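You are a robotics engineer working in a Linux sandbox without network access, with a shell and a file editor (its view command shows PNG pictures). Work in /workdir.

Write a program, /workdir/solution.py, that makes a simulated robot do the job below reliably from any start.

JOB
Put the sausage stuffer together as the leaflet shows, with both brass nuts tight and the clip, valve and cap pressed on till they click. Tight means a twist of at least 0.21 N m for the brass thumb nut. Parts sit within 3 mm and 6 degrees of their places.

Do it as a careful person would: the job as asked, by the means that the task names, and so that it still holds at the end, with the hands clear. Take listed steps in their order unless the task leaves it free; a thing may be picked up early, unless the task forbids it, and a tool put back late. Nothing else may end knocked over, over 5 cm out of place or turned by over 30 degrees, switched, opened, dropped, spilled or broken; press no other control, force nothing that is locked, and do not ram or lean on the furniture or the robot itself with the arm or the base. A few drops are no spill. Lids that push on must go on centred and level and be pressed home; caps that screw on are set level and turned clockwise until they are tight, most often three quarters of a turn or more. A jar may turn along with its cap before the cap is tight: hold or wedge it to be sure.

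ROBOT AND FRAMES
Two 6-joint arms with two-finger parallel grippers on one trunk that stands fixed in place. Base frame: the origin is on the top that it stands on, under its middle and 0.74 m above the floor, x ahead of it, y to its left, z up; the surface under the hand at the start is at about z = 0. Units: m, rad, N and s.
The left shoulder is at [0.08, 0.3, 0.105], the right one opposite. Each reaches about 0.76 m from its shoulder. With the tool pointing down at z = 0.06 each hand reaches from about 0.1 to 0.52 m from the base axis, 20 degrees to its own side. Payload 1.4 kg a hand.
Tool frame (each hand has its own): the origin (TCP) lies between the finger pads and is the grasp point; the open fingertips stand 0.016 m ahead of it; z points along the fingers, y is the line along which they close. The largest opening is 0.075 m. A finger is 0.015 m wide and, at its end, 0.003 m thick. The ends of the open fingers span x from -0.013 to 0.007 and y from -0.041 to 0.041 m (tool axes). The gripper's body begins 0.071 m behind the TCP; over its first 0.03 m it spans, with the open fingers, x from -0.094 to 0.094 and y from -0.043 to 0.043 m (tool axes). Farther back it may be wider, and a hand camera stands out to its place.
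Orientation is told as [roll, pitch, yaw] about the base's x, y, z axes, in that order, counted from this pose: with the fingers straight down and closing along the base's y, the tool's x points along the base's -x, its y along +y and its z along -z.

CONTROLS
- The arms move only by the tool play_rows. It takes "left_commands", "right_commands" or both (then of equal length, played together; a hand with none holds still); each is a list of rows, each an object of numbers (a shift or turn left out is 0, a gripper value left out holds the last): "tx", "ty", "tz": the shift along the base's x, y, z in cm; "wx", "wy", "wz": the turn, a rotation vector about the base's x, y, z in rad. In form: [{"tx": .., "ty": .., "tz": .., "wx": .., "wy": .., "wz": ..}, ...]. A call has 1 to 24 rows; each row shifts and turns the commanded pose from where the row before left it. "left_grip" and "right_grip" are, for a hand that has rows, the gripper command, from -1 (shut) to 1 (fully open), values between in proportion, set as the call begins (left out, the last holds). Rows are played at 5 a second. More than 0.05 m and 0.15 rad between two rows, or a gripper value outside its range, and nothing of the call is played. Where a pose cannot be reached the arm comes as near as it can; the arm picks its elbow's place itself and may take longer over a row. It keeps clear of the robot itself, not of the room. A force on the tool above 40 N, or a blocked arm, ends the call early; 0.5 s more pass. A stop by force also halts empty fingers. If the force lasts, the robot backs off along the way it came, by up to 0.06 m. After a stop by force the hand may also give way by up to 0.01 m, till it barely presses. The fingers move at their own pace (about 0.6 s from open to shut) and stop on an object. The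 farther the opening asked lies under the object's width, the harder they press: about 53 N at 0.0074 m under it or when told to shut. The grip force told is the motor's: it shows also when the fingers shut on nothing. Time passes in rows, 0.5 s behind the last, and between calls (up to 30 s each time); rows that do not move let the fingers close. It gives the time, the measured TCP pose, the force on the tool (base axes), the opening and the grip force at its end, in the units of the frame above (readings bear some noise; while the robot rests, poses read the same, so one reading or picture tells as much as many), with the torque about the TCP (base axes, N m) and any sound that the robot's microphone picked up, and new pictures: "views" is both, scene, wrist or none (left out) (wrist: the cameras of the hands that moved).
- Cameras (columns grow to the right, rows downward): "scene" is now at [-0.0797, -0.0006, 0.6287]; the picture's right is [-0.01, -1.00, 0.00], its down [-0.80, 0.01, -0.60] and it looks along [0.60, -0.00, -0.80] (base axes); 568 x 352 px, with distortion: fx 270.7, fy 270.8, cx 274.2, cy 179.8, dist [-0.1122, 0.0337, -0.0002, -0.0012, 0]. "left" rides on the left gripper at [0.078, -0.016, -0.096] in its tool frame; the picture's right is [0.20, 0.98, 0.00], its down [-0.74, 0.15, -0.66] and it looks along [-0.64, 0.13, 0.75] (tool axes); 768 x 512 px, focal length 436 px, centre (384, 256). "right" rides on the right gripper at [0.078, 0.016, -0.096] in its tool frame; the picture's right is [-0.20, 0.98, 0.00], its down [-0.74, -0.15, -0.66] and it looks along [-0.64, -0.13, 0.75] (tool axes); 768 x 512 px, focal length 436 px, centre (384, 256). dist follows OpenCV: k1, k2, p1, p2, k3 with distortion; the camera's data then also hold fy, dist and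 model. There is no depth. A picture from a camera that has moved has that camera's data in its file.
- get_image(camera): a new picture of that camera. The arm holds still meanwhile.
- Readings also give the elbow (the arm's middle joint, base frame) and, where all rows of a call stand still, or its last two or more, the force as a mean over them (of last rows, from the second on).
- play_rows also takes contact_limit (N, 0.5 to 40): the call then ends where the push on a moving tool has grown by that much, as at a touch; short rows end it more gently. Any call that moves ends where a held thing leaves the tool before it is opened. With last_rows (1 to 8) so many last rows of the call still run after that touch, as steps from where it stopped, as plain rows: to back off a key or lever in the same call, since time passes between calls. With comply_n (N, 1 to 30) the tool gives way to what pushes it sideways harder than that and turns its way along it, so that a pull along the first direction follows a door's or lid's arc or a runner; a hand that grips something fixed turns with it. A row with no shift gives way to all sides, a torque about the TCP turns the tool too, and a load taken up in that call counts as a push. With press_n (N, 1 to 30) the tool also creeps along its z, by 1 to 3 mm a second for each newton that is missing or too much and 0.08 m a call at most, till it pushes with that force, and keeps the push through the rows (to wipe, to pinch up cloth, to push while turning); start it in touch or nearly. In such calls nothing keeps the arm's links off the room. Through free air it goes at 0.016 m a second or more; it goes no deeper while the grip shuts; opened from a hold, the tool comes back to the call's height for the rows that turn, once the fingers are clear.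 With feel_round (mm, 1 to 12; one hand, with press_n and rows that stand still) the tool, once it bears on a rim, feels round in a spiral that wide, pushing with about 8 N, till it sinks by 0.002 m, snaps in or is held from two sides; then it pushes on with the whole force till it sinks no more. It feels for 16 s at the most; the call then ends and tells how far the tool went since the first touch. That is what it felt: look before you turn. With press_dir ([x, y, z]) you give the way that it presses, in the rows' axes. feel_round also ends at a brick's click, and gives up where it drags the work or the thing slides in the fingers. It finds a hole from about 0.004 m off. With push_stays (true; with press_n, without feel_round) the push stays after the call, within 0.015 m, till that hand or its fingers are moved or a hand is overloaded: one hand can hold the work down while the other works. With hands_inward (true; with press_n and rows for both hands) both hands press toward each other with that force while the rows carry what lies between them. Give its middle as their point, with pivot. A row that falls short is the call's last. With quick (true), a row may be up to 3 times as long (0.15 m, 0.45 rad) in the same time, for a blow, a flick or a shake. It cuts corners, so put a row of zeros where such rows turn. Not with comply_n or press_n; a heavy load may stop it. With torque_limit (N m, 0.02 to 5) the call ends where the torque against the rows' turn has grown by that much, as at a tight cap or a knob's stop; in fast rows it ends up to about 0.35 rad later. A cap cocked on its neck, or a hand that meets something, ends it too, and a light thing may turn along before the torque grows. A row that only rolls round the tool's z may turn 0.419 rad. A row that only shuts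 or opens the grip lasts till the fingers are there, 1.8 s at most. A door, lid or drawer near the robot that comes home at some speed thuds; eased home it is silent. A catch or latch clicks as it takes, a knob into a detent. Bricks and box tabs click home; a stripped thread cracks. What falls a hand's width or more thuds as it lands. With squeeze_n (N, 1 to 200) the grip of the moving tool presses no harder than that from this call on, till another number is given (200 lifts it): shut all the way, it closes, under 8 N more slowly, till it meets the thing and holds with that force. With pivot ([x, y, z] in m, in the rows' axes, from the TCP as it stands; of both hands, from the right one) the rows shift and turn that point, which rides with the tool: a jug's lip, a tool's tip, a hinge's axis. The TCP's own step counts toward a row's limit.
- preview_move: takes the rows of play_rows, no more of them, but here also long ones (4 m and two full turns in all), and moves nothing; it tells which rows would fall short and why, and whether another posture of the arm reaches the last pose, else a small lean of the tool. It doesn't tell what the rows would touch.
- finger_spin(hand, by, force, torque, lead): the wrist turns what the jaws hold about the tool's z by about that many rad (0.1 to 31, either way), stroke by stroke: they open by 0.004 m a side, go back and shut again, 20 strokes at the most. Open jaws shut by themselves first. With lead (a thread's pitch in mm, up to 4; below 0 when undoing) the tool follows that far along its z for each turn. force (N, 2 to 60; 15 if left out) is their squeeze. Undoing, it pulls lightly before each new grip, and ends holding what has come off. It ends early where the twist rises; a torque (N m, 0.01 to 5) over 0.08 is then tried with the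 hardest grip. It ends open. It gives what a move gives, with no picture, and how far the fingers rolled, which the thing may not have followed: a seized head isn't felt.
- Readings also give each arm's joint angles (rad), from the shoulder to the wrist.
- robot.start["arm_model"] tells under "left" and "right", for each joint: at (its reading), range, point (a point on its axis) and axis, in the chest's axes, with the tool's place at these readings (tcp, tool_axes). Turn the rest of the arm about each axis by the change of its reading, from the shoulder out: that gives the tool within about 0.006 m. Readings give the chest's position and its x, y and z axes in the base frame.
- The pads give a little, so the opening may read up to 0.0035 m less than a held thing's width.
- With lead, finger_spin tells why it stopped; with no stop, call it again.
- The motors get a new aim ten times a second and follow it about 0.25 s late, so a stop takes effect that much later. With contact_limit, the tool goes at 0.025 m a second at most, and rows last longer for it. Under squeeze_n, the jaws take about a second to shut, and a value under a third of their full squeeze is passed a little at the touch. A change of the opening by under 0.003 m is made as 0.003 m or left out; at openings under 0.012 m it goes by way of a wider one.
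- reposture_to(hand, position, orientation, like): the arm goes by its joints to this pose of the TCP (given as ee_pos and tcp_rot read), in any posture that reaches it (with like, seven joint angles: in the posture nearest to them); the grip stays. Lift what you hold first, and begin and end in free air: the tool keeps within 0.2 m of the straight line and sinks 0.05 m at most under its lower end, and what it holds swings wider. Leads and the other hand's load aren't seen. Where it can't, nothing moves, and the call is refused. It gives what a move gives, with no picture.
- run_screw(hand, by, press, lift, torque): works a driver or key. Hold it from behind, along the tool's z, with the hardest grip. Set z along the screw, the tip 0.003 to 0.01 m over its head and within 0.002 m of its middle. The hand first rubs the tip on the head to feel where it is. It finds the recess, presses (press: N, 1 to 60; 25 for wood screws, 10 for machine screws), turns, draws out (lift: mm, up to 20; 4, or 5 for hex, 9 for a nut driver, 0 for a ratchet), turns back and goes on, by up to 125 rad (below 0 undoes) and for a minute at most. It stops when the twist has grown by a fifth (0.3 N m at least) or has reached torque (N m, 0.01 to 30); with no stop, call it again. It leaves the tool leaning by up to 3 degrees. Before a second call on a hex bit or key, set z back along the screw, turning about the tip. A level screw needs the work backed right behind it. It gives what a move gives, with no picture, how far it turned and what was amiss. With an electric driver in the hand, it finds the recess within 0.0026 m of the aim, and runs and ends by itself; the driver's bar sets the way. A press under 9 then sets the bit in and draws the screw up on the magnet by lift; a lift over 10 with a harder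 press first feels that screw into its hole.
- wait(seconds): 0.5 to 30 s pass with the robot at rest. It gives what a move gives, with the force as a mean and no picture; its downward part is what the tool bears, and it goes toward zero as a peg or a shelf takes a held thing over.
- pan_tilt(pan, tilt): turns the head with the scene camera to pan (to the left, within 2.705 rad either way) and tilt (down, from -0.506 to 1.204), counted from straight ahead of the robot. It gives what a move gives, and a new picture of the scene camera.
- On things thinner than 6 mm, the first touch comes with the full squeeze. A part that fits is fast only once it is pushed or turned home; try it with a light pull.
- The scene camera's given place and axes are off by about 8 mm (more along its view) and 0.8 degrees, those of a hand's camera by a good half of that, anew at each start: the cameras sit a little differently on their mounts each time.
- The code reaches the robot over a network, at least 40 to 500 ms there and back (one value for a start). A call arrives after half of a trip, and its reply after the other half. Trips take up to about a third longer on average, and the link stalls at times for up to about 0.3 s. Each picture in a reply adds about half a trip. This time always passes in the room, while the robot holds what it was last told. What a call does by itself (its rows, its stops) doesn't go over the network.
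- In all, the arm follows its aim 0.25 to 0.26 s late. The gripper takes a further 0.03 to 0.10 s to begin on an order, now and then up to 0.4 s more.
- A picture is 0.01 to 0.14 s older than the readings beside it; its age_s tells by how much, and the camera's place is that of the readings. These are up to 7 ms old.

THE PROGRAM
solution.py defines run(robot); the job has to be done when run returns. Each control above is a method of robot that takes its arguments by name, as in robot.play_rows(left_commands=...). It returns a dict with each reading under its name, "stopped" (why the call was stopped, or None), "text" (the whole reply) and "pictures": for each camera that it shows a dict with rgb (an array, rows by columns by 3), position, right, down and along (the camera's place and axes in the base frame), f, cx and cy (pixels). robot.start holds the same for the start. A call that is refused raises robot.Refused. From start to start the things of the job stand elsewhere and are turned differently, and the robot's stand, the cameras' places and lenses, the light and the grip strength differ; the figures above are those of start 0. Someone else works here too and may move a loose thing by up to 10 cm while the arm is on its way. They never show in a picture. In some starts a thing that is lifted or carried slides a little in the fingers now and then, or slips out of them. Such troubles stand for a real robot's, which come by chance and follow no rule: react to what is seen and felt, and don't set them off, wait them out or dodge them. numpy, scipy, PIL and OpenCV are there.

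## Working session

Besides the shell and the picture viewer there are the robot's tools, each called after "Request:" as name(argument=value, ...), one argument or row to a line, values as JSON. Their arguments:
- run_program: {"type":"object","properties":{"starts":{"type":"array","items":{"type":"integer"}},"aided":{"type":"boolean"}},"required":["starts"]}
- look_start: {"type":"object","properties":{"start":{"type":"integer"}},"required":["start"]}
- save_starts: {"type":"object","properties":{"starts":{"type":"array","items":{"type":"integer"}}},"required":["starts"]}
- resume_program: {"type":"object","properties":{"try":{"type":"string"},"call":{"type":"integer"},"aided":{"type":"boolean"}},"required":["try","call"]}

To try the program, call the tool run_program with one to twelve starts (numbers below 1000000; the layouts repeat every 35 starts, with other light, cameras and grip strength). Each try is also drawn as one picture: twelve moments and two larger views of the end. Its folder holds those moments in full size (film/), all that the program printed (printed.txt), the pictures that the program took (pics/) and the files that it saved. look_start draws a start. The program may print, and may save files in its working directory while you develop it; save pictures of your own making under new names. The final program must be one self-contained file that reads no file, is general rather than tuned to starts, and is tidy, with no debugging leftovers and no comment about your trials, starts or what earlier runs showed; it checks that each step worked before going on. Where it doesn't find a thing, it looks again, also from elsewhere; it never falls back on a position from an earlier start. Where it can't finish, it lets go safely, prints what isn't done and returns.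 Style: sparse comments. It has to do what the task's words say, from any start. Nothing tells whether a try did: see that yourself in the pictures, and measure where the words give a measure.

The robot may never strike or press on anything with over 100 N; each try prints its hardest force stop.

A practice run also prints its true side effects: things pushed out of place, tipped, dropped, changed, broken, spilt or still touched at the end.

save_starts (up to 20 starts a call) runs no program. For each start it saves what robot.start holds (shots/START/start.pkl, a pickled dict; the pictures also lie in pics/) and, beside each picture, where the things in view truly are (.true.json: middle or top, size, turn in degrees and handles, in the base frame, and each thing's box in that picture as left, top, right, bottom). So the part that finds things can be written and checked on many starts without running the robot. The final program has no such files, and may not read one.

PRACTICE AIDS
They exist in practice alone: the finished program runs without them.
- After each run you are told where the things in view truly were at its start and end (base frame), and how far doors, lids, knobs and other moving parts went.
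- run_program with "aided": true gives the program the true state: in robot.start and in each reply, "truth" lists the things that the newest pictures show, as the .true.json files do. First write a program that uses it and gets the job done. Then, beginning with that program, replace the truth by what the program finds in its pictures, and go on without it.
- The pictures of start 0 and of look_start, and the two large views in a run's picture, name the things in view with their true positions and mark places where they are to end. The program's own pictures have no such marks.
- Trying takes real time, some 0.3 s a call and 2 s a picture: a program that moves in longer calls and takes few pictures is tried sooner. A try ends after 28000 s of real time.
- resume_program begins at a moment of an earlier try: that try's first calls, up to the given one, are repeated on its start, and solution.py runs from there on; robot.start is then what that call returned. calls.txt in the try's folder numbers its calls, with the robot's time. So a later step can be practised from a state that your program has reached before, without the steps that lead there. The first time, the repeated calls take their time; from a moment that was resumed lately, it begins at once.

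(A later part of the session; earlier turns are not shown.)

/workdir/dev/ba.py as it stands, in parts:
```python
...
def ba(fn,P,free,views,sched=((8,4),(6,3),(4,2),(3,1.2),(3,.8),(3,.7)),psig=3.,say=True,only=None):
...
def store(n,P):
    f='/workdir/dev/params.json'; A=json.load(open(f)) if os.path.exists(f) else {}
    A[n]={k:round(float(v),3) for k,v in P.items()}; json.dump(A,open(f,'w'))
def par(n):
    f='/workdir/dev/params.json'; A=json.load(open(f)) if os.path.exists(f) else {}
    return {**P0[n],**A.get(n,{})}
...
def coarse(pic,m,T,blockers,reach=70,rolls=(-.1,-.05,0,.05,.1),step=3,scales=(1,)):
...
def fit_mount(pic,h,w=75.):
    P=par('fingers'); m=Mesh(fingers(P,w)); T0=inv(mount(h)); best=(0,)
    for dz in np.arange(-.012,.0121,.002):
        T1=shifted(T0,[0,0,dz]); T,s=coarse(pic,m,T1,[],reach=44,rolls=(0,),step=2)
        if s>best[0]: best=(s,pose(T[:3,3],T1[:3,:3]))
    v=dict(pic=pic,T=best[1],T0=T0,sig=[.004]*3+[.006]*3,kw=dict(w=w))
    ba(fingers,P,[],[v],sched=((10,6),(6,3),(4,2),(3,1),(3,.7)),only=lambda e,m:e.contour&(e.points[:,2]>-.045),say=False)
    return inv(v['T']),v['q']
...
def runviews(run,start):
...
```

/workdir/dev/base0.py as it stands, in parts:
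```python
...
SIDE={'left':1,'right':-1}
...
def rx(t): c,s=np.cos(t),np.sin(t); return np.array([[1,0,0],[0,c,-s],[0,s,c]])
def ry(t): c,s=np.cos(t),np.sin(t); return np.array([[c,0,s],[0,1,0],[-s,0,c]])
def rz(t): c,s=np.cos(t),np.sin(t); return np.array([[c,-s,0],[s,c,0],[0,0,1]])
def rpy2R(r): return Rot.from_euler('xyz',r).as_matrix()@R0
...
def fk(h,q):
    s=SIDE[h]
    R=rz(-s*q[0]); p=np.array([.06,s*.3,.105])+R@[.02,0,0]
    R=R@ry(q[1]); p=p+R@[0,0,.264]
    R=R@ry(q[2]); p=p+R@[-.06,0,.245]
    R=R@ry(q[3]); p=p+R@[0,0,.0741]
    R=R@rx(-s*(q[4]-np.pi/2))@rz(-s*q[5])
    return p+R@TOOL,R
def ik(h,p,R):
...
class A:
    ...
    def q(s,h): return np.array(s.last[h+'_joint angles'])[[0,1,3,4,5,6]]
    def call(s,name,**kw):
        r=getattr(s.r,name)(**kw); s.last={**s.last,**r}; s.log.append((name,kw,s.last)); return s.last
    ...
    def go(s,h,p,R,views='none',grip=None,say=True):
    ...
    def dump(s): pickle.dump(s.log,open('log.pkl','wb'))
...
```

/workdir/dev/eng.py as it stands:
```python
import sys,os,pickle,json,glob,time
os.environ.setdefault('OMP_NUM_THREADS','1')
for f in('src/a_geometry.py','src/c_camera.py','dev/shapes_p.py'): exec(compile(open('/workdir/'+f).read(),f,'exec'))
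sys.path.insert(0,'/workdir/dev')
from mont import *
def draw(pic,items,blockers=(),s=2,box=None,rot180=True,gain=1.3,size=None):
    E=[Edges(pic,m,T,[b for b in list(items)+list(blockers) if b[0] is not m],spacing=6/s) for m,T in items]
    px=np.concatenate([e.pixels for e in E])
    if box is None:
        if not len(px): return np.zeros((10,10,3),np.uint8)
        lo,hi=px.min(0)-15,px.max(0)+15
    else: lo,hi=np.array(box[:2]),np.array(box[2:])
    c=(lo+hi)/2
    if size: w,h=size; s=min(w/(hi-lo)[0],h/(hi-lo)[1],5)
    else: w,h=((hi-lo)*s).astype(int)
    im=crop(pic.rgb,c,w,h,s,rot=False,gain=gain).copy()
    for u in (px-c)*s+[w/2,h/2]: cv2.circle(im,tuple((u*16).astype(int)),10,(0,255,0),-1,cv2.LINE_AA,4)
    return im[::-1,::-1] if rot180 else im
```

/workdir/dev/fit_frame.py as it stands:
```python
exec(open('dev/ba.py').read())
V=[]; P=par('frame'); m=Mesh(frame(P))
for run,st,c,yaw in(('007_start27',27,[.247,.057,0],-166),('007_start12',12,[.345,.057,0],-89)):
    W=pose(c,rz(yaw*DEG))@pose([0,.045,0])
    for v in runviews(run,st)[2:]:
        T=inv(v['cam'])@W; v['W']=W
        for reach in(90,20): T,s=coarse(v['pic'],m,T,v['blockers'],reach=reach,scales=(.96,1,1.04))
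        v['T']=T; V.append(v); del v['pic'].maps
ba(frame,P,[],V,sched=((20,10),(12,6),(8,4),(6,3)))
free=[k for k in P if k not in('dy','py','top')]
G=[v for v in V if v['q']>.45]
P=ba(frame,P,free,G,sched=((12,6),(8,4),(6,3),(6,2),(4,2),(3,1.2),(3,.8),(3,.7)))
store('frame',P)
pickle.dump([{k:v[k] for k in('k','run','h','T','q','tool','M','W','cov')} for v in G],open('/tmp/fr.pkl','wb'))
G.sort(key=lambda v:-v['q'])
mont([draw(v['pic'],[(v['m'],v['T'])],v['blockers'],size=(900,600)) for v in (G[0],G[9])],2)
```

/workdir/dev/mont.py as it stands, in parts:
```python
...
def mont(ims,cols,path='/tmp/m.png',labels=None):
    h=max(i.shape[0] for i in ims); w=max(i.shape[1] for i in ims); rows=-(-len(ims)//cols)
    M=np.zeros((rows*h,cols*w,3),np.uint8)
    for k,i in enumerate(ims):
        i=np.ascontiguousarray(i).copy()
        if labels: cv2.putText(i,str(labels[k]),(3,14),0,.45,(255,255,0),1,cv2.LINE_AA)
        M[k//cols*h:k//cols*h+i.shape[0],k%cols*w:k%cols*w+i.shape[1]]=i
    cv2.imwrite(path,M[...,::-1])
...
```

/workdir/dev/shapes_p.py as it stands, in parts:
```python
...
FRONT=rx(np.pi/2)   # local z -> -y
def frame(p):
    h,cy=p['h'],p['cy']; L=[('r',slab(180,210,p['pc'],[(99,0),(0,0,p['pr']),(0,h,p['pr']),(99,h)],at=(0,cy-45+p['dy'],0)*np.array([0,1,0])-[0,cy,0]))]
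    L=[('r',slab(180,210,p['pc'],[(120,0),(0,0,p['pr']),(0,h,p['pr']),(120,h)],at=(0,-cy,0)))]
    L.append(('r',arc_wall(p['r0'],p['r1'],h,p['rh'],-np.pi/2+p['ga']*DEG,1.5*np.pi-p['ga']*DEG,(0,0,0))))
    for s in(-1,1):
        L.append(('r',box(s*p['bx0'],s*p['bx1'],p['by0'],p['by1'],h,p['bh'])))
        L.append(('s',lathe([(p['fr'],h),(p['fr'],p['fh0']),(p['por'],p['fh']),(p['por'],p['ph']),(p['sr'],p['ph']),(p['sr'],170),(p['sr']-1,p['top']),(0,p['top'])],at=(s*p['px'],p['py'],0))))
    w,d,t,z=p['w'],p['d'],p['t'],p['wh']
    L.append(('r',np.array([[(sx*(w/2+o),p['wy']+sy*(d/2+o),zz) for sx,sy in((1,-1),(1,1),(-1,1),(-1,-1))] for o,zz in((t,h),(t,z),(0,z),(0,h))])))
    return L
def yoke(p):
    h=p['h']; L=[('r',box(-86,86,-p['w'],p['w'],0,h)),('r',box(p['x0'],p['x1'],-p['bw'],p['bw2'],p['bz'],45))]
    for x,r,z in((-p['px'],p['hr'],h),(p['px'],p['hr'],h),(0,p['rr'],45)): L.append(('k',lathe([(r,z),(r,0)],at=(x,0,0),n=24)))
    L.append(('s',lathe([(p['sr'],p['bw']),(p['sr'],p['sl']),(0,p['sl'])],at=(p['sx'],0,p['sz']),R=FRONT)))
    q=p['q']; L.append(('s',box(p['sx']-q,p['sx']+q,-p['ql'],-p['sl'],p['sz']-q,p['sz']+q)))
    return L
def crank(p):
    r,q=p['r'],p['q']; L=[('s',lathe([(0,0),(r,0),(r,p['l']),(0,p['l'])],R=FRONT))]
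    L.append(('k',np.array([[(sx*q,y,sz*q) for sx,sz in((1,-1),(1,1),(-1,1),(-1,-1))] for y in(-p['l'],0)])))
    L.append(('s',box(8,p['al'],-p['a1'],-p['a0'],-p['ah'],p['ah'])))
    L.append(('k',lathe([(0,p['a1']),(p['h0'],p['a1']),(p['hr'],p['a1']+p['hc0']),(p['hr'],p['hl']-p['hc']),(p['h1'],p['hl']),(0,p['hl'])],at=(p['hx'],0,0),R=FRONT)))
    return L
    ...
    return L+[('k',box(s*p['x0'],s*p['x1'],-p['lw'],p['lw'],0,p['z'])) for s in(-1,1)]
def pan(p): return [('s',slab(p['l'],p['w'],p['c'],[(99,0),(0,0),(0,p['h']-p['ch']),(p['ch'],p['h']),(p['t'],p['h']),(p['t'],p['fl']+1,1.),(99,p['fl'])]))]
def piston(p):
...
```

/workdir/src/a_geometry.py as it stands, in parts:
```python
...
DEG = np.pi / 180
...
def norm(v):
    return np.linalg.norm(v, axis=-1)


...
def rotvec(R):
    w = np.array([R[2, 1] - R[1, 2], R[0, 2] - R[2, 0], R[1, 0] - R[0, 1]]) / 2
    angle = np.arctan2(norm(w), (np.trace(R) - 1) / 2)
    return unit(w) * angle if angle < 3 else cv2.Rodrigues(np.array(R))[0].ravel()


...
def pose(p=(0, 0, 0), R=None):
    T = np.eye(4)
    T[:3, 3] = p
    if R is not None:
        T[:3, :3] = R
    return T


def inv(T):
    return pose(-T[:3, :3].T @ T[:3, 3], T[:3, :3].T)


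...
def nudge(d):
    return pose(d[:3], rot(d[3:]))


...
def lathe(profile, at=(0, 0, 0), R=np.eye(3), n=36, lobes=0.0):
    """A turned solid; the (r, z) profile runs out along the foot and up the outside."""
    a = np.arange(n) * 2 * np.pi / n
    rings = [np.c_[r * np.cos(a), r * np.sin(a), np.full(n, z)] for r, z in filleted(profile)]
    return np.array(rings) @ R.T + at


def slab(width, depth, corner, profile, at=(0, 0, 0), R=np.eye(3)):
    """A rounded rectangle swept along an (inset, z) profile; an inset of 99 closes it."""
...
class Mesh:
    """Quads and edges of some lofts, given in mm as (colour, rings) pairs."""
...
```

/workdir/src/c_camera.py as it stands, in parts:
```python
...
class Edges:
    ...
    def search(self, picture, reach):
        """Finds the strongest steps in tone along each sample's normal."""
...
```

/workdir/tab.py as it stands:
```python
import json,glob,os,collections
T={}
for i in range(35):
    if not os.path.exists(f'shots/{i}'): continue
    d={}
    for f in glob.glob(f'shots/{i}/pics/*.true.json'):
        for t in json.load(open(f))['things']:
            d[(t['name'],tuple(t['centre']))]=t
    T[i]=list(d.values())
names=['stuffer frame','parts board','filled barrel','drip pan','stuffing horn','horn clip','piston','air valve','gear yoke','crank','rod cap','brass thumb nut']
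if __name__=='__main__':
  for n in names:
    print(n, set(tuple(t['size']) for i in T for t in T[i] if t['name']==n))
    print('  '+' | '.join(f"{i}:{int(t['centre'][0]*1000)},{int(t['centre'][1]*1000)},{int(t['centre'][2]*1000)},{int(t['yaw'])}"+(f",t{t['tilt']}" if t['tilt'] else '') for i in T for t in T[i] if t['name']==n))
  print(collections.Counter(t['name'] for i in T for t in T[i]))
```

```bash
cd /workdir; python3 - <<'E'
s=open('dev/shapes_p.py').read()
a=s.index('def frame(p)'); b=s.index('def yoke')
s=s[:a]+'''def frame(p):
    h,cy=p['h'],p['cy']
    L=[('r',slab(p['W'],p['D'],p['pc'],[(120,p['z0']),(0,p['z0'],p['pr']),(0,h,p['pr']),(120,h)],at=(0,-cy,0)))]
    sec=[(p['r0'],h),(p['r0'],p['rh0']),(p['r2'],p['rh']),(p['r1'],p['rh']),(p['r1'],h)]
    L.append(('r',np.array([[(r*np.cos(a),r*np.sin(a),z) for r,z in sec] for a in np.linspace(-np.pi/2+p['ga']*DEG,1.5*np.pi-p['ga']*DEG,56)])))
    for s in(-1,1):
        L.append(('r',box(s*p['bx0'],s*p['bx1'],p['by0'],p['by1'],h,p['bh'])))
        L.append(('s',lathe([(p['fr'],h),(p['fr'],p['fh0']),(p['por'],p['fh']),(p['por'],p['ph']),(p['sr'],p['ph']),(p['sr'],p['top']-1.3),(p['sr']-1.2,p['top']),(0,p['top'])],at=(s*p['px'],p['py'],0))))
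    w,d,t,z=p['w'],p['d'],p['t'],p['wh']
    L.append(('r',np.array([[(sx*(w/2+o),p['wy']+sy*(d/2+o),zz) for sx,sy in((1,-1),(1,1),(-1,1),(-1,-1))] for o,zz in((t,h),(t,z),(0,z),(0,h))])))
    return L
'''+s[b:]+'''P0['frame']=dict(h=12,z0=0,W=180,D=210,cy=45,pc=3,pr=3,r0=40,r2=41.5,rh0=22,r1=46,rh=24,ga=35.4,bx0=23.6,bx1=29.6,by0=-52,by1=-34.5,bh=26,fr=12,fh0=15,fh=17,por=9,ph=143,sr=3.8,top=171,px=70,py=0,w=75,d=53,t=3,wh=15,wy=-114.5)
'''
open('dev/shapes_p.py','w').write(s)
import json
A=json.load(open('dev/params.json')); A.pop('frame'); json.dump(A,open('dev/params.json','w'))
s=open('dev/fit_frame.py').read()
s=s.replace("('dy','py','top')","('h','px','py')").replace("sched=((12,6),(8,4),(6,3),(6,2),(4,2),(3,1.2),(3,.8),(3,.7))","sched=((4,1.5),(4,1.2),(3,1),(3,.8),(3,.7),(3,.7))").replace("((20,10),(12,6),(8,4),(6,3))","((20,10),(12,6),(8,4),(6,3),(4,1.5))")
open('dev/fit_frame.py','w').write(s)
E
python3 dev/fit_frame.py | sed -n '3,4p'
cat > dev/fit_kin.py <<'E'
exec(open('dev/ba.py').read())
from scipy.optimize import least_squares
G=pickle.load(open('/tmp/fr.pkl','rb'))
def d6(A,B): return np.r_[A[:3,3]-B[:3,3],rotvec(A[:3,:3]@B[:3,:3].T)]
np.set_printoptions(linewidth=200,suppress=True,precision=2)
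for run in sorted({g['run'] for g in G}):
    S=[g for g in G if g['run']==run]
    for g in S: g['q6']=base0.ik(g['h'],g['tool'][:3,3],g['tool'][:3,:3])
    def res(x,raw=False):
        W=S[0]['W']@nudge([x[0],x[1],0,0,0,x[2]]); out=[]
        for g in S:
            o=x[3:15] if g['h']=='left' else x[15:27]
            cam=pose(*base0.fk(g['h'],g['q6']+o[:6]))@g['M']@nudge(o[6:])
            out.append(d6(W@inv(g['T']),cam))
        out=np.array(out)
        return out if raw else np.r_[(out/([.001]*3+[.004]*3)).ravel(),x[:3]/[.0005,.0005,.005],x[9:15]/.01,x[21:27]/.01]
    r0=res(np.zeros(27),True); x=least_squares(res,np.zeros(27),loss='soft_l1').x; r=res(x,True); sc=[1e3]*3+[1/DEG]*3
    print(run,'frame',x[:3]*[1e3,1e3,1/DEG])
    for h,o in(('left',x[3:15]),('right',x[15:27])):
        k=[g['h']==h for g in S]; print(' ',h,'dq',o[:6]/DEG,'mount',o[6:]*sc,'\n     rms before',np.sqrt((r0[k]**2).mean(0))*sc,'after',r[k].std(0)*sc)
E
python3 dev/fit_kin.py
```

```text
z0=-0.79 W=179.26 D=209.19 cy=45.03 pc=3.52 pr=4.41 r0=39.68 r2=39.61 rh0=23.69 r1=46.04 rh=23.77 ga=35.39 bx0=23.44 bx1=29.80 by0=-51.65 by1=-34.17 bh=25.33 fr=12.09 fh0=15.64 fh=18.12 por=8.94 ph=141.74 sr=3.67 top=169.21 w=74.34 d=52.76 t=3.26 wh=14.99 wy=-115.10
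q 66 68 64 64 60 56 66 61 48 65 67 66 65 65 42 63 63 68 68 68 69 68 69 54 70 69 64 70 69 67 65 69 69 71 68 67 70 72 68 70 71 66 68 71 64 64 64 60 64 68 64 61 66 63 63 59 62 63 62 59 64 66 66 62 63 58 66 68 69 68 62 66 68 66 69 68 71 69 70 70 67 72 71 67 66 58 72 73
007_start12 frame [0.43 4.84 0.14]
  left dq [-0.5   0.07  1.12 -1.74 -0.92 -0.63] mount [-0.54  1.88 -2.7   0.03  0.05  0.05] 
     rms before [4.12 1.73 2.79 0.68 0.45 0.53] after [0.73 0.62 0.71 0.11 0.12 0.23]
  right dq [-0.18  0.18  0.99 -1.78 -0.19 -2.77] mount [ 0.83  1.63 -1.93  0.16 -0.07 -0.06] 
     rms before [3.5  2.05 3.36 0.69 1.06 2.09] after [0.71 0.51 0.72 0.08 0.11 0.13]
007_start27 frame [ 5.67  0.67 -0.99]
  left dq [ 0.47  0.07  1.29 -0.72 -0.69 -2.83] mount [-1.79  2.12 -6.16 -0.1   0.31  0.3 ] 
     rms before [2.67 6.09 2.23 1.05 0.99 1.84] after [1.19 1.46 0.83 0.26 0.15 0.25]
  right dq [-0.7   0.15  1.38  2.01  1.73  0.44] mount [-0.01  0.87 -0.54  0.17 -0.11 -0.1 ] 
     rms before [ 3.88 10.37  4.77  3.77  1.67  0.7 ] after [0.83 0.65 0.82 0.07 0.22 0.16]
```

```bash
cd /workdir; python3 - <<'E'
import json
A=json.load(open('dev/params.json')); f=A['frame']
for k in('h','z0','rh0','rh','bh','fh0','fh','ph','top','wh'): f[k]+=2
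f['z0']=0.5; f['r2']=41; f['rh0']=24.5
json.dump(A,open('dev/params.json','w'))
E
python3 dev/fit_frame.py | sed -n '3p'
cat > dev/fit_kin.py <<'E'
exec(open('dev/ba.py').read())
from scipy.optimize import least_squares
G=pickle.load(open('/tmp/fr.pkl','rb'))
def d6(A,B): return np.r_[A[:3,3]-B[:3,3],rotvec(A[:3,:3]@B[:3,:3].T)]
np.set_printoptions(linewidth=200,suppress=True,precision=2)
def chain(h,q):
    s=base0.SIDE[h]; P=[];A=[]
    R=rz(-s*q[0]); p=np.array([.06,s*.3,.105]); P.append(p);A.append(-s*EZ); p=p+R@[.02,0,0]
    for k,l in((1,[0,0,.264]),(2,[-.06,0,.245]),(3,[0,0,.0741])):
        P.append(p);A.append(R[:,1]); R=R@ry(q[k]); p=p+R@l
    P.append(p);A.append(-s*R[:,0]); R=R@rx(-s*(q[4]-np.pi/2)); P.append(p);A.append(-s*R[:,2]); R=R@rz(-s*q[5])
    return np.array(P),np.array(A),R
def tau(h,q):
    P,A,R=chain(h,q); ms=[(1,(P[1]+P[2])/2,1.47),(2,(P[2]+P[3])/2,.98),(3,(P[3]+P[4])/2,.47),(4,P[4],.4),(5,P[4]+R@[0,0,.07],.6)]
    return np.array([sum(m*9.81*np.cross(c-P[j],-EZ)@A[j] for k,c,m in ms if k>=j) for j in range(6)])
logs={}
for g in G:
    g['q6']=base0.ik(g['h'],g['tool'][:3,3],g['tool'][:3,:3]); g['tau']=tau(g['h'],g['q6'])
    L=logs.setdefault(g['run'],None) or logs.__setitem__(g['run'],[np.array([r['left_joint angles'],r['right_joint angles']])[:,[0,1,3,4,5,6]] for n,k,r in pickle.load(open(f"runs/{g['run']}/log.pkl",'rb'))]) or logs[g['run']]
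    g['dir']=np.tanh((L[g['k']-1]-L[g['k']-3])[int(g['h']=='right')]/.02)
sc=np.array([1e3]*3+[1/DEG]*3)
for name,use in(('offsets',[]),('+sag',['sag']),('+sag+dir',['sag','dir']),('+sag+sgn',['sag','sgn']),('all',['sag','sgn','dir'])):
  print('==',name)
  for run in sorted({g['run'] for g in G}):
   for h in('left','right'):
    S=[g for g in G if g['run']==run and g['h']==h]
    def res(x,raw=False):
        W=S[0]['W']@nudge([x[0],x[1],0,0,0,x[2]]); out=[]
        for g in S:
            dq=x[3:9]+('sag' in use)*x[15:21]*g['tau']+('dir' in use)*x[21:27]*g['dir']+('sgn' in use)*x[27:33]*np.tanh(g['tau']/.05)
            out.append(d6(W@inv(g['T']),pose(*base0.fk(h,g['q6']+dq))@g['M']@nudge(x[9:15])))
        out=np.array(out)
        return out if raw else np.r_[(out/([.0005]*3+[.002]*3)).ravel(),x[:3]/[.002,.002,.005],x[3:9]/.04,x[9:15]/.006,x[15:]/.01]
    x=least_squares(res,np.zeros(33),loss='soft_l1').x; r=res(x,True)
    print(run[-2:],h[0],'res',np.median(abs(r),0)*1.48*sc,*([] if name not in('+sag','all') else ['fr',x[:3]*sc[1:4],'dq',x[3:9]/DEG,'mount',x[9:12]*1e3,'\n        sag',x[15:21]/DEG,'dir',x[21:27]/DEG,'sgn',x[27:]/DEG]))
E
python3 dev/fit_kin.py
```

```text
z0=1.21 W=179.28 D=209.24 cy=45.03 pc=3.54 pr=4.44 r0=39.67 r2=39.61 rh0=25.69 r1=46.04 rh=25.77 ga=35.37 bx0=23.43 bx1=29.80 by0=-51.64 by1=-34.19 bh=27.34 fr=12.09 fh0=17.64 fh=20.11 por=8.94 ph=143.74 sr=3.67 top=171.20 w=74.30 d=52.77 t=3.25 wh=16.98 wy=-115.12
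== offsets
12 l res [0.57 0.63 0.73 0.16 0.11 0.23]
12 r res [0.83 0.56 0.63 0.09 0.1  0.12]
27 l res [0.78 0.92 0.82 0.18 0.24 0.12]
27 r res [0.64 0.56 0.57 0.09 0.2  0.12]
== +sag
12 l res [0.58 0.59 0.79 0.11 0.1  0.23] fr [ 1.65  4.3  -0.01] dq [-0.28 -0.1   1.52 -1.24 -0.86 -0.53] mount [-0.4   1.55 -2.24] 
        sag [ 0.    0.04 -0.2   0.32  0.36  0.  ] dir [0. 0. 0. 0. 0. 0.] sgn [0. 0. 0. 0. 0. 0.]
12 r res [0.92 0.43 0.46 0.07 0.06 0.12] fr [0.21 2.76 0.39] dq [ 0.08 -0.45  0.95 -1.5  -0.14 -2.72] mount [ 0.4   1.67 -1.65] 
        sag [ 0.    0.05 -0.02  0.42  0.6   0.  ] dir [0. 0. 0. 0. 0. 0.] sgn [0. 0. 0. 0. 0. 0.]
27 l res [0.6  0.42 0.63 0.14 0.16 0.15] fr [-0.04  0.41 -0.  ] dq [-0.35 -0.09 -4.28  0.22 -0.56 -2.59] mount [-1.05  0.07 -4.2 ] 
        sag [-0.    0.12  0.85  0.1  -0.38  0.  ] dir [0. 0. 0. 0. 0. 0.] sgn [0. 0. 0. 0. 0. 0.]
27 r res [0.35 0.31 0.23 0.1  0.09 0.1 ] fr [ 8.77 -1.07 -0.58] dq [-0.28 -0.2  -2.07  2.6   1.57  0.41] mount [0.39 0.48 0.05] 
        sag [0.   0.04 0.58 0.22 1.29 0.  ] dir [0. 0. 0. 0. 0. 0.] sgn [0. 0. 0. 0. 0. 0.]
== +sag+dir
12 l res [0.73 0.54 0.66 0.08 0.09 0.19]
12 r res [0.33 0.31 0.31 0.04 0.05 0.12]
27 l res [0.43 0.5  0.62 0.12 0.15 0.11]
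27 r res [0.47 0.35 0.22 0.1  0.05 0.09]
== +sag+sgn
12 l res [0.68 0.58 0.67 0.13 0.08 0.24]
12 r res [0.95 0.47 0.44 0.06 0.07 0.13]
27 l res [0.58 0.24 0.47 0.09 0.05 0.16]
27 r res [0.42 0.34 0.25 0.08 0.08 0.11]
== all
12 l res [0.69 0.52 0.55 0.08 0.08 0.18] fr [ 1.77  4.56 -0.01] dq [-0.31 -0.04  0.32 -1.29 -0.89 -0.56] mount [-0.38  1.58 -2.47] 
        sag [ 0.    0.06  0.01  0.01 -0.1   0.  ] dir [-0.1  -0.06 -0.09 -0.06 -0.1  -0.1 ] sgn [-0.   -0.    0.02  0.16 -0.01  0.  ]
12 r res [0.32 0.27 0.28 0.04 0.04 0.13] fr [-0.03  3.47  0.33] dq [ 0.03 -0.33  0.14 -1.53 -0.13 -2.72] mount [ 0.46  1.73 -1.65] 
        sag [ 0.    0.05  0.1   0.31  0.11 -0.  ] dir [-0.09 -0.05  0.04  0.02 -0.08 -0.05] sgn [ 0.   -0.02  0.01  0.07  0.06  0.  ]
27 l res [0.36 0.37 0.34 0.08 0.06 0.13] fr [ 0.   -0.74 -0.04] dq [-0.36 -0.24 -2.66 -0.17 -0.51 -2.63] mount [-0.87  1.3  -5.33] 
        sag [-0.    0.05  0.64  0.23 -0.75 -0.  ] dir [-0.12 -0.1  -0.07 -0.03  0.02 -0.13] sgn [ 0.    0.3  -0.11  0.07  0.11  0.  ]
27 r res [0.47 0.33 0.21 0.08 0.07 0.09] fr [ 8.59 -1.04 -0.58] dq [-0.27 -0.06 -2.14  2.39  1.27  0.43] mount [ 0.42  0.75 -0.37] 
        sag [0.   0.02 0.62 0.13 0.41 0.  ] dir [-0.04 -0.02 -0.04 -0.02 -0.06 -0.05] sgn [ 0.   -0.   -0.1   0.14  0.44  0.  ]
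```

```bash
cd /workdir
cat > dev/fit_parts.py <<'E'
exec(open('dev/ba.py').read())
NAME=dict(yoke='gear yoke',crank='crank',cap='rod cap',nut='brass thumb nut',pan='drip pan',piston='piston',horn='stuffing horn',clip='horn clip',barrel='filled barrel',valve='air valve',rod='toothed rod',board='parts board')
FIX=dict(yoke=['px'],crank=['r'],cap=['r'],nut=['h','r'],pan=['l'],piston=['r'],horn=['l'],clip=['x1'],barrel=['r','h'],valve=['r'],rod=['hr'],board=['h'])
import tab
def truthpose(n,m,t):
    R=rz(t['yaw']*DEG)
    if n=='horn': R=R@rx(7*DEG)
    return pose(t['centre'],R)@pose(-m.centre)
if __name__=='__main__':
  R={0:runviews('005_start0',0),9:runviews('006_start9',9)}
  I={0:pickle.load(open('runs/005_start0/idx.pkl','rb')),9:pickle.load(open('runs/006_start9/idx.pkl','rb'))}
  ims=[]
  for n in sys.argv[1:]:
    fn=globals()[n]; P=par(n); m=Mesh(fn(P)); V=[]
    for st in R:
        ks=[i[1] for i in I[st] if i[0] in(NAME[n],n) or (n=='board' and i[0] in('rod','toothed rod'))]
        t=[t for t in tab.T[st] if t['name']==NAME[n]]; t=max(t,key=lambda t:t['centre'][0])
        for v in R[st]:
            if v['k'] not in ks: continue
            best=(0,)
            Ws=[truthpose(n,m,t)]
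            if n=='valve': Ws=[pose(t['centre'],rz(t['yaw']*DEG+a)@rx(np.pi/2))@pose(-m.centre) for a in np.arange(4)*np.pi/2]
            for W in Ws:
                T,s=coarse(v['pic'],m,inv(v['cam'])@W,v['blockers'],reach=50,rolls=(-.05,0,.05),scales=(.95,1,1.05),step=2)
                if s>best[0]: best=(s,T)
            del v['pic'].maps
            V.append({**v,'T':best[1],'sig':[.01]*3+[.03]*3})
    ba(fn,P,[],V,sched=((12,6),(8,4),(6,3)),say=False); print(n)
    P=ba(fn,P,[k for k in P if k not in FIX[n]],V,sched=((10,5),(8,4),(6,3),(6,2),(4,1.5),(3,1.2),(3,.8),(3,.7)),psig=1.)
    store(n,P); V.sort(key=lambda v:-v['q'])
    ims+=[draw(v['pic'],[(v['m'],v['T'])],v['blockers'],size=(450,340)) for v in (V[0],V[len(V)//2])]
  mont(ims,4)
E
cp tab.py dev/; python3 dev/fit_parts.py yoke crank pan piston horn clip
```

```text
yoke
h=9.26 w=15.93 x0=-19.79 x1=33.79 bw=22.18 bw2=21.43 bz=10.21 hr=4.83 rr=6.29 sr=9.05 sl=44.09 sx=15.96 sz=28.38 q=4.65 ql=67.98
q 72 66 72 61 58 16
crank
q=5.20 l=21.74 al=75.36(±0.3) a0=14.82 a1=19.40 ah=6.18 h0=6.15(±0.2) hr=9.76 hc0=5.09 hl=63.28(±0.2) hc=4.43 h1=5.76 hx=68.04(±0.2)
q 45 56 43 59 45 34
pan
w=50.22 c=4.61 h=11.89 ch=0.00 t=1.84 fl=2.00(±1.0)
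q 58 55 68 60 66
piston
b0=5.21 b1=10.13 h=17.20 f=0.99 hr=10.99 top=35.19 ir=4.87 vr=3.05 vx=24.44
q 95 72 66 81 81 84
horn
a=16.88 t=3.96 c=4.52(±0.2) r0=12.57 r1=8.05 l1=32.80(±0.4) r2=6.58 r3=6.80
q 77 78 71 70 70
clip
l=51.98 w=14.62 f=1.85(±0.2) z=8.76 h=17.50(±0.2) x0=22.73 lw=7.17
q 91 83 63 77 70 78
```

View /tmp/m.png

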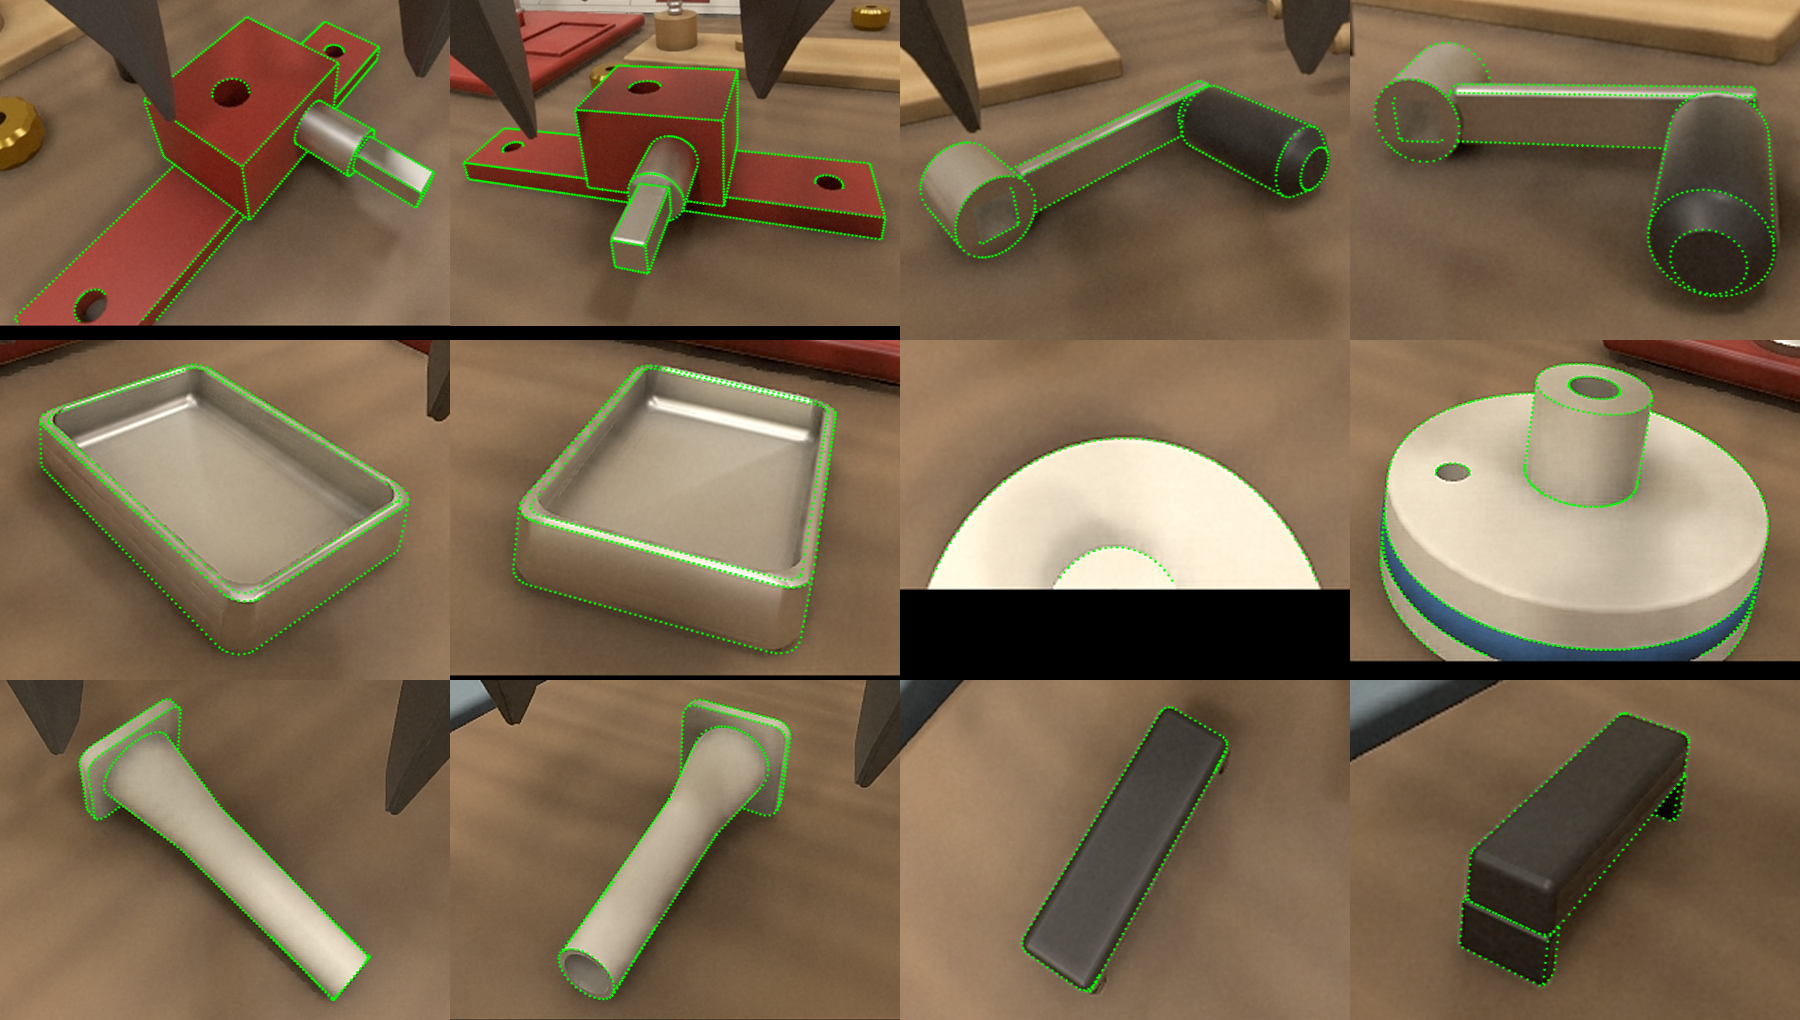

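```bash
cd /workdir; python3 - <<'E'
import json
A=json.load(open('dev/params.json'))
A['crank']={k:v*70/68.04 for k,v in A['crank'].items()}; A['crank']['hx']=70; A['crank']['hr2']=9.5
A['horn']['r3']=5.4; A['horn']['r2']=6.6
A['pan']=dict(l=72,w=50,c=5,h=14,ch=.8,t=2.6,fl=2,ci=.8)
json.dump(A,open('dev/params.json','w'))
s=open('dev/shapes_p.py').read()
s=s.replace("(p['hr'],p['a1']+p['hc0'])","(p['hr2'],p['a1']+p['hc0'])")
s=s.replace("[(99,0),(0,0),(0,p['h']-p['ch']),(p['ch'],p['h']),(p['t'],p['h']),(p['t'],p['fl']+1,1.),(99,p['fl'])]","[(99,0),(0,0,1.),(0,p['h'],p['ch']),(p['t'],p['h'],p['ci']),(p['t'],p['fl'],1.),(99,p['fl'])]")
s=s.replace("for y in(-p['l'],0)])))","for y in(0,-p['l'])])))")
open('dev/shapes_p.py','w').write(s)
s=open('dev/fit_parts.py').read()
s=s.replace("crank=['r']","crank=['hx']").replace("pan=['l']","pan=['l','ch','ci']")
open('dev/fit_parts.py','w').write(s)
E
python3 dev/fit_parts.py crank pan barrel valve nut cap
```

```text
crank
r=11.05 q=5.49 l=22.25 al=77.18 a0=15.11 a1=19.79 ah=6.39 h0=5.18 hr=10.20 hc0=6.36 hl=64.85(±0.2) hc=4.51 h1=5.97 hr2=9.88
q 43 65 55 57 47 55
pan
w=50.11 c=5.48(±0.2) h=14.24 t=1.77 fl=2.00(±1.0)
q 65 71 55 68 63
barrel
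ri=37.31 m=71.00 bx=21.99 y0=-45.35 z0=3.26 z1=38.97 or=9.83(±0.2) oz=25.54(±0.3) x0=18.01 x1=22.12 y2=-53.43 z2=3.36 z3=39.20 x2=13.58 y1=-50.62 z4=37.22
q 71 71 62 40 60 54 43 40 36 35 52 28
valve
sl=4.83(±0.2) sr=2.73 h=15.47(±0.3) f=1.95(±0.5)
q 74 84 76 79 78
nut
hr=3.77 nr=11.09 nh=5.09 h0=15.56 r1=11.90
q 46 54 50 55
cap
h0=16.25(±0.5) r1=10.49 h1=18.13 r2=6.10(±0.9) h2=20.68(±0.5) h=21.00(±1.0)
q 64 73 66 69 60
```

View /tmp/m.png

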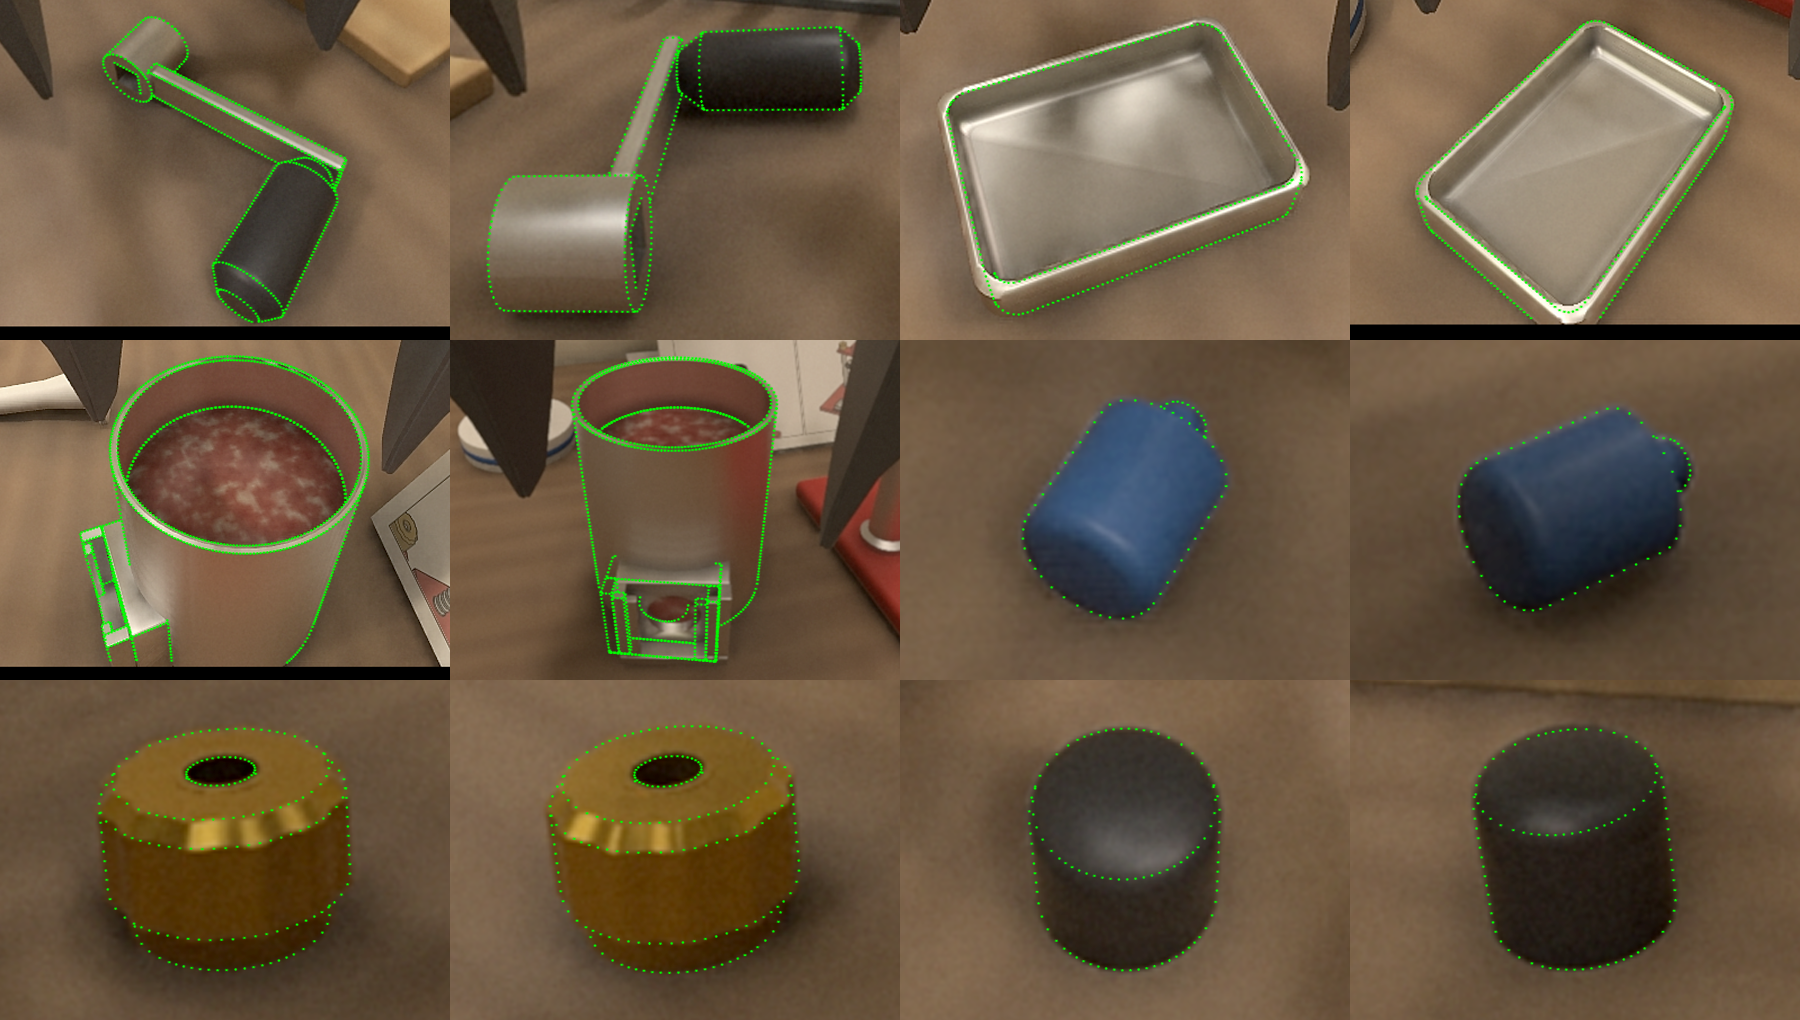

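```bash
cd /workdir
cat dev/base0.py - > solution.py <<'E'
np.set_printoptions(linewidth=200,suppress=True,precision=2)
def run(robot):
    a=A(robot); h='right'; rng=np.random.default_rng(1); f=open('out.txt','w')
    def P(*x): print(*x,file=f)
    def err(p,R):
        q,Rq=a.pose(h); return (p-q),Rot.from_matrix(R@Rq.T).as_rotvec()
    def row(d,w=(0,0,0)): return dict(tx=d[0]*100,ty=d[1]*100,tz=d[2]*100,wx=w[0],wy=w[1],wz=w[2])
    for i in range(6):
        p=np.array([.3,-.3,.15])+rng.uniform(-1,1,3)*[.06,.08,.03]; R=rpy2R([rng.uniform(-.2,.2),-rng.uniform(.2,.5),rng.uniform(-1,1)])
        a.go(h,p,R,say=False); s=''
        for k in range(6):
            d,w=err(p,R); s+=f' {np.linalg.norm(d)*1000:.1f}/{np.degrees(np.linalg.norm(w)):.2f}'
            a.call('play_rows',right_commands=[row(d,w)] if i%2 else [row(d/2,w/2)]*2+[row([0,0,0])])
        P('settle',s)
    def show(n,r): P(n,np.array(r['right_ee_pos'])*1000,np.degrees(r['right_tcp_rot']),r['right_ft_force'],r['right_ft_torque'],r['time_s'],r['stopped'])
    a.go(h,[.3,-.25,.12],rpy2R([0,0,0]),grip=-1,say=False)
    a.go(h,[.17,-.1,.1],rpy2R([0,0,.8]),say=False)
    a.go(h,[.17,-.1,.04],rpy2R([0,0,.8]),say=False); show('above',a.last)
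    for lim in(2,5):
        show(f'touch{lim}',a.call('play_rows',right_commands=[row([0,0,-.002])]*20,contact_limit=lim))
        show('wait',a.call('wait',seconds=.5))
        for k in range(3): show('push2',a.call('play_rows',right_commands=[row([0,0,-.002])]+[row([0,0,0])]*2))
        show('up',a.call('play_rows',right_commands=[row([0,0,.005])]*4))
    r=a.call('play_rows',right_commands=[row([0,0,0])]*15,press_n=8); show('press8',r); P([l for l in r['text'].split('\n') if not l.startswith(('left_','right_','chest','head','truth'))])
    show('wait',a.call('wait',seconds=.5))
    r=a.call('play_rows',right_commands=[row([0,0,0])]*10,press_n=6,feel_round=3); show('feel',r); P([l for l in r['text'].split('\n') if not l.startswith(('left_','right_','chest','head','truth'))])
    show('up',a.call('play_rows',right_commands=[row([0,0,.01])]*4))
    a.go(h,[.27,-.07,.05],rpy2R([0,0,.8]),say=False);a.go(h,[.27,-.07,.022],rpy2R([0,0,.8]),say=False)
    for k in range(10): show('shove',a.call('play_rows',right_commands=[row([0,.0025,0])]*2+[row([0,0,0])]*2))
    a.go(h,[.27,-.08,.1],rpy2R([0,0,.8]),say=False)
    f.close()
E
```

```text
(no output)
```

Request:
run_program(
  starts=[12],
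)

```text
start 12: the program ran to its end; ended at 121 s after 74 calls; force stops 0; side effects: none; picture: runs/009_start12/film.png
truly, at the start (base frame, m): stuffer frame middle [0.345, 0.057, 0.086], turned -89.0 degrees; drip pan middle [0.388, 0.44, 0.007], turned -89.0 degrees; filled barrel middle [0.425, 0.221, 0.048], turned -92.0 degrees; stuffing horn middle [0.271, 0.289, 0.012], turned -89.0 degrees; piston middle [0.481, 0.39, 0.018], turned -8.0 degrees; gear yoke middle [0.286, -0.17, 0.023], turned -19.0 degrees; toothed rod middle [0.444, -0.099, 0.075], turned -83.0 degrees; crank middle [0.207, -0.305, 0.01], turned 164.0 degrees; horn clip middle [0.315, 0.374, 0.009], turned 25.0 degrees; air valve middle [0.377, -0.269, 0.007], turned -173.0 degrees; brass thumb nut middle [0.322, -0.311, 0.009], turned 77.0 degrees; brass thumb nut middle [0.451, -0.192, 0.019], turned -19.0 degrees; rod cap middle [0.491, -0.253, 0.021], turned 58.0 degrees; parts board middle [0.457, -0.203, 0.017], turned -83.0 degrees; drying arm middle [0.398, -0.497, 0.019], turned -90.0 degrees; drying arm middle [0.438, -0.497, 0.019], turned -90.0 degrees
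truly, at the end (base frame, m): stuffer frame middle [0.345, 0.057, 0.086], turned -89.0 degrees; drip pan middle [0.388, 0.44, 0.007], turned -89.0 degrees; filled barrel middle [0.425, 0.221, 0.048], turned -92.0 degrees; stuffing horn middle [0.271, 0.289, 0.012], turned -89.0 degrees; piston middle [0.481, 0.39, 0.018], turned -8.0 degrees; gear yoke middle [0.286, -0.17, 0.023], turned -19.0 degrees; toothed rod middle [0.444, -0.099, 0.075], turned -83.0 degrees; crank middle [0.207, -0.305, 0.01], turned 164.0 degrees; horn clip middle [0.315, 0.374, 0.009], turned 25.0 degrees; air valve middle [0.377, -0.269, 0.007], turned -173.0 degrees; brass thumb nut middle [0.322, -0.311, 0.009], turned 77.0 degrees; brass thumb nut middle [0.451, -0.192, 0.019], turned -19.0 degrees; rod cap middle [0.491, -0.253, 0.021], turned 58.0 degrees; parts board middle [0.457, -0.203, 0.017], turned -83.0 degrees; broccoli rabe bundle middle [0.393, 0.555, 0.026], turned 50.0 degrees; broccoli rabe bundle middle [0.253, 0.555, 0.026], turned -90.0 degrees
```

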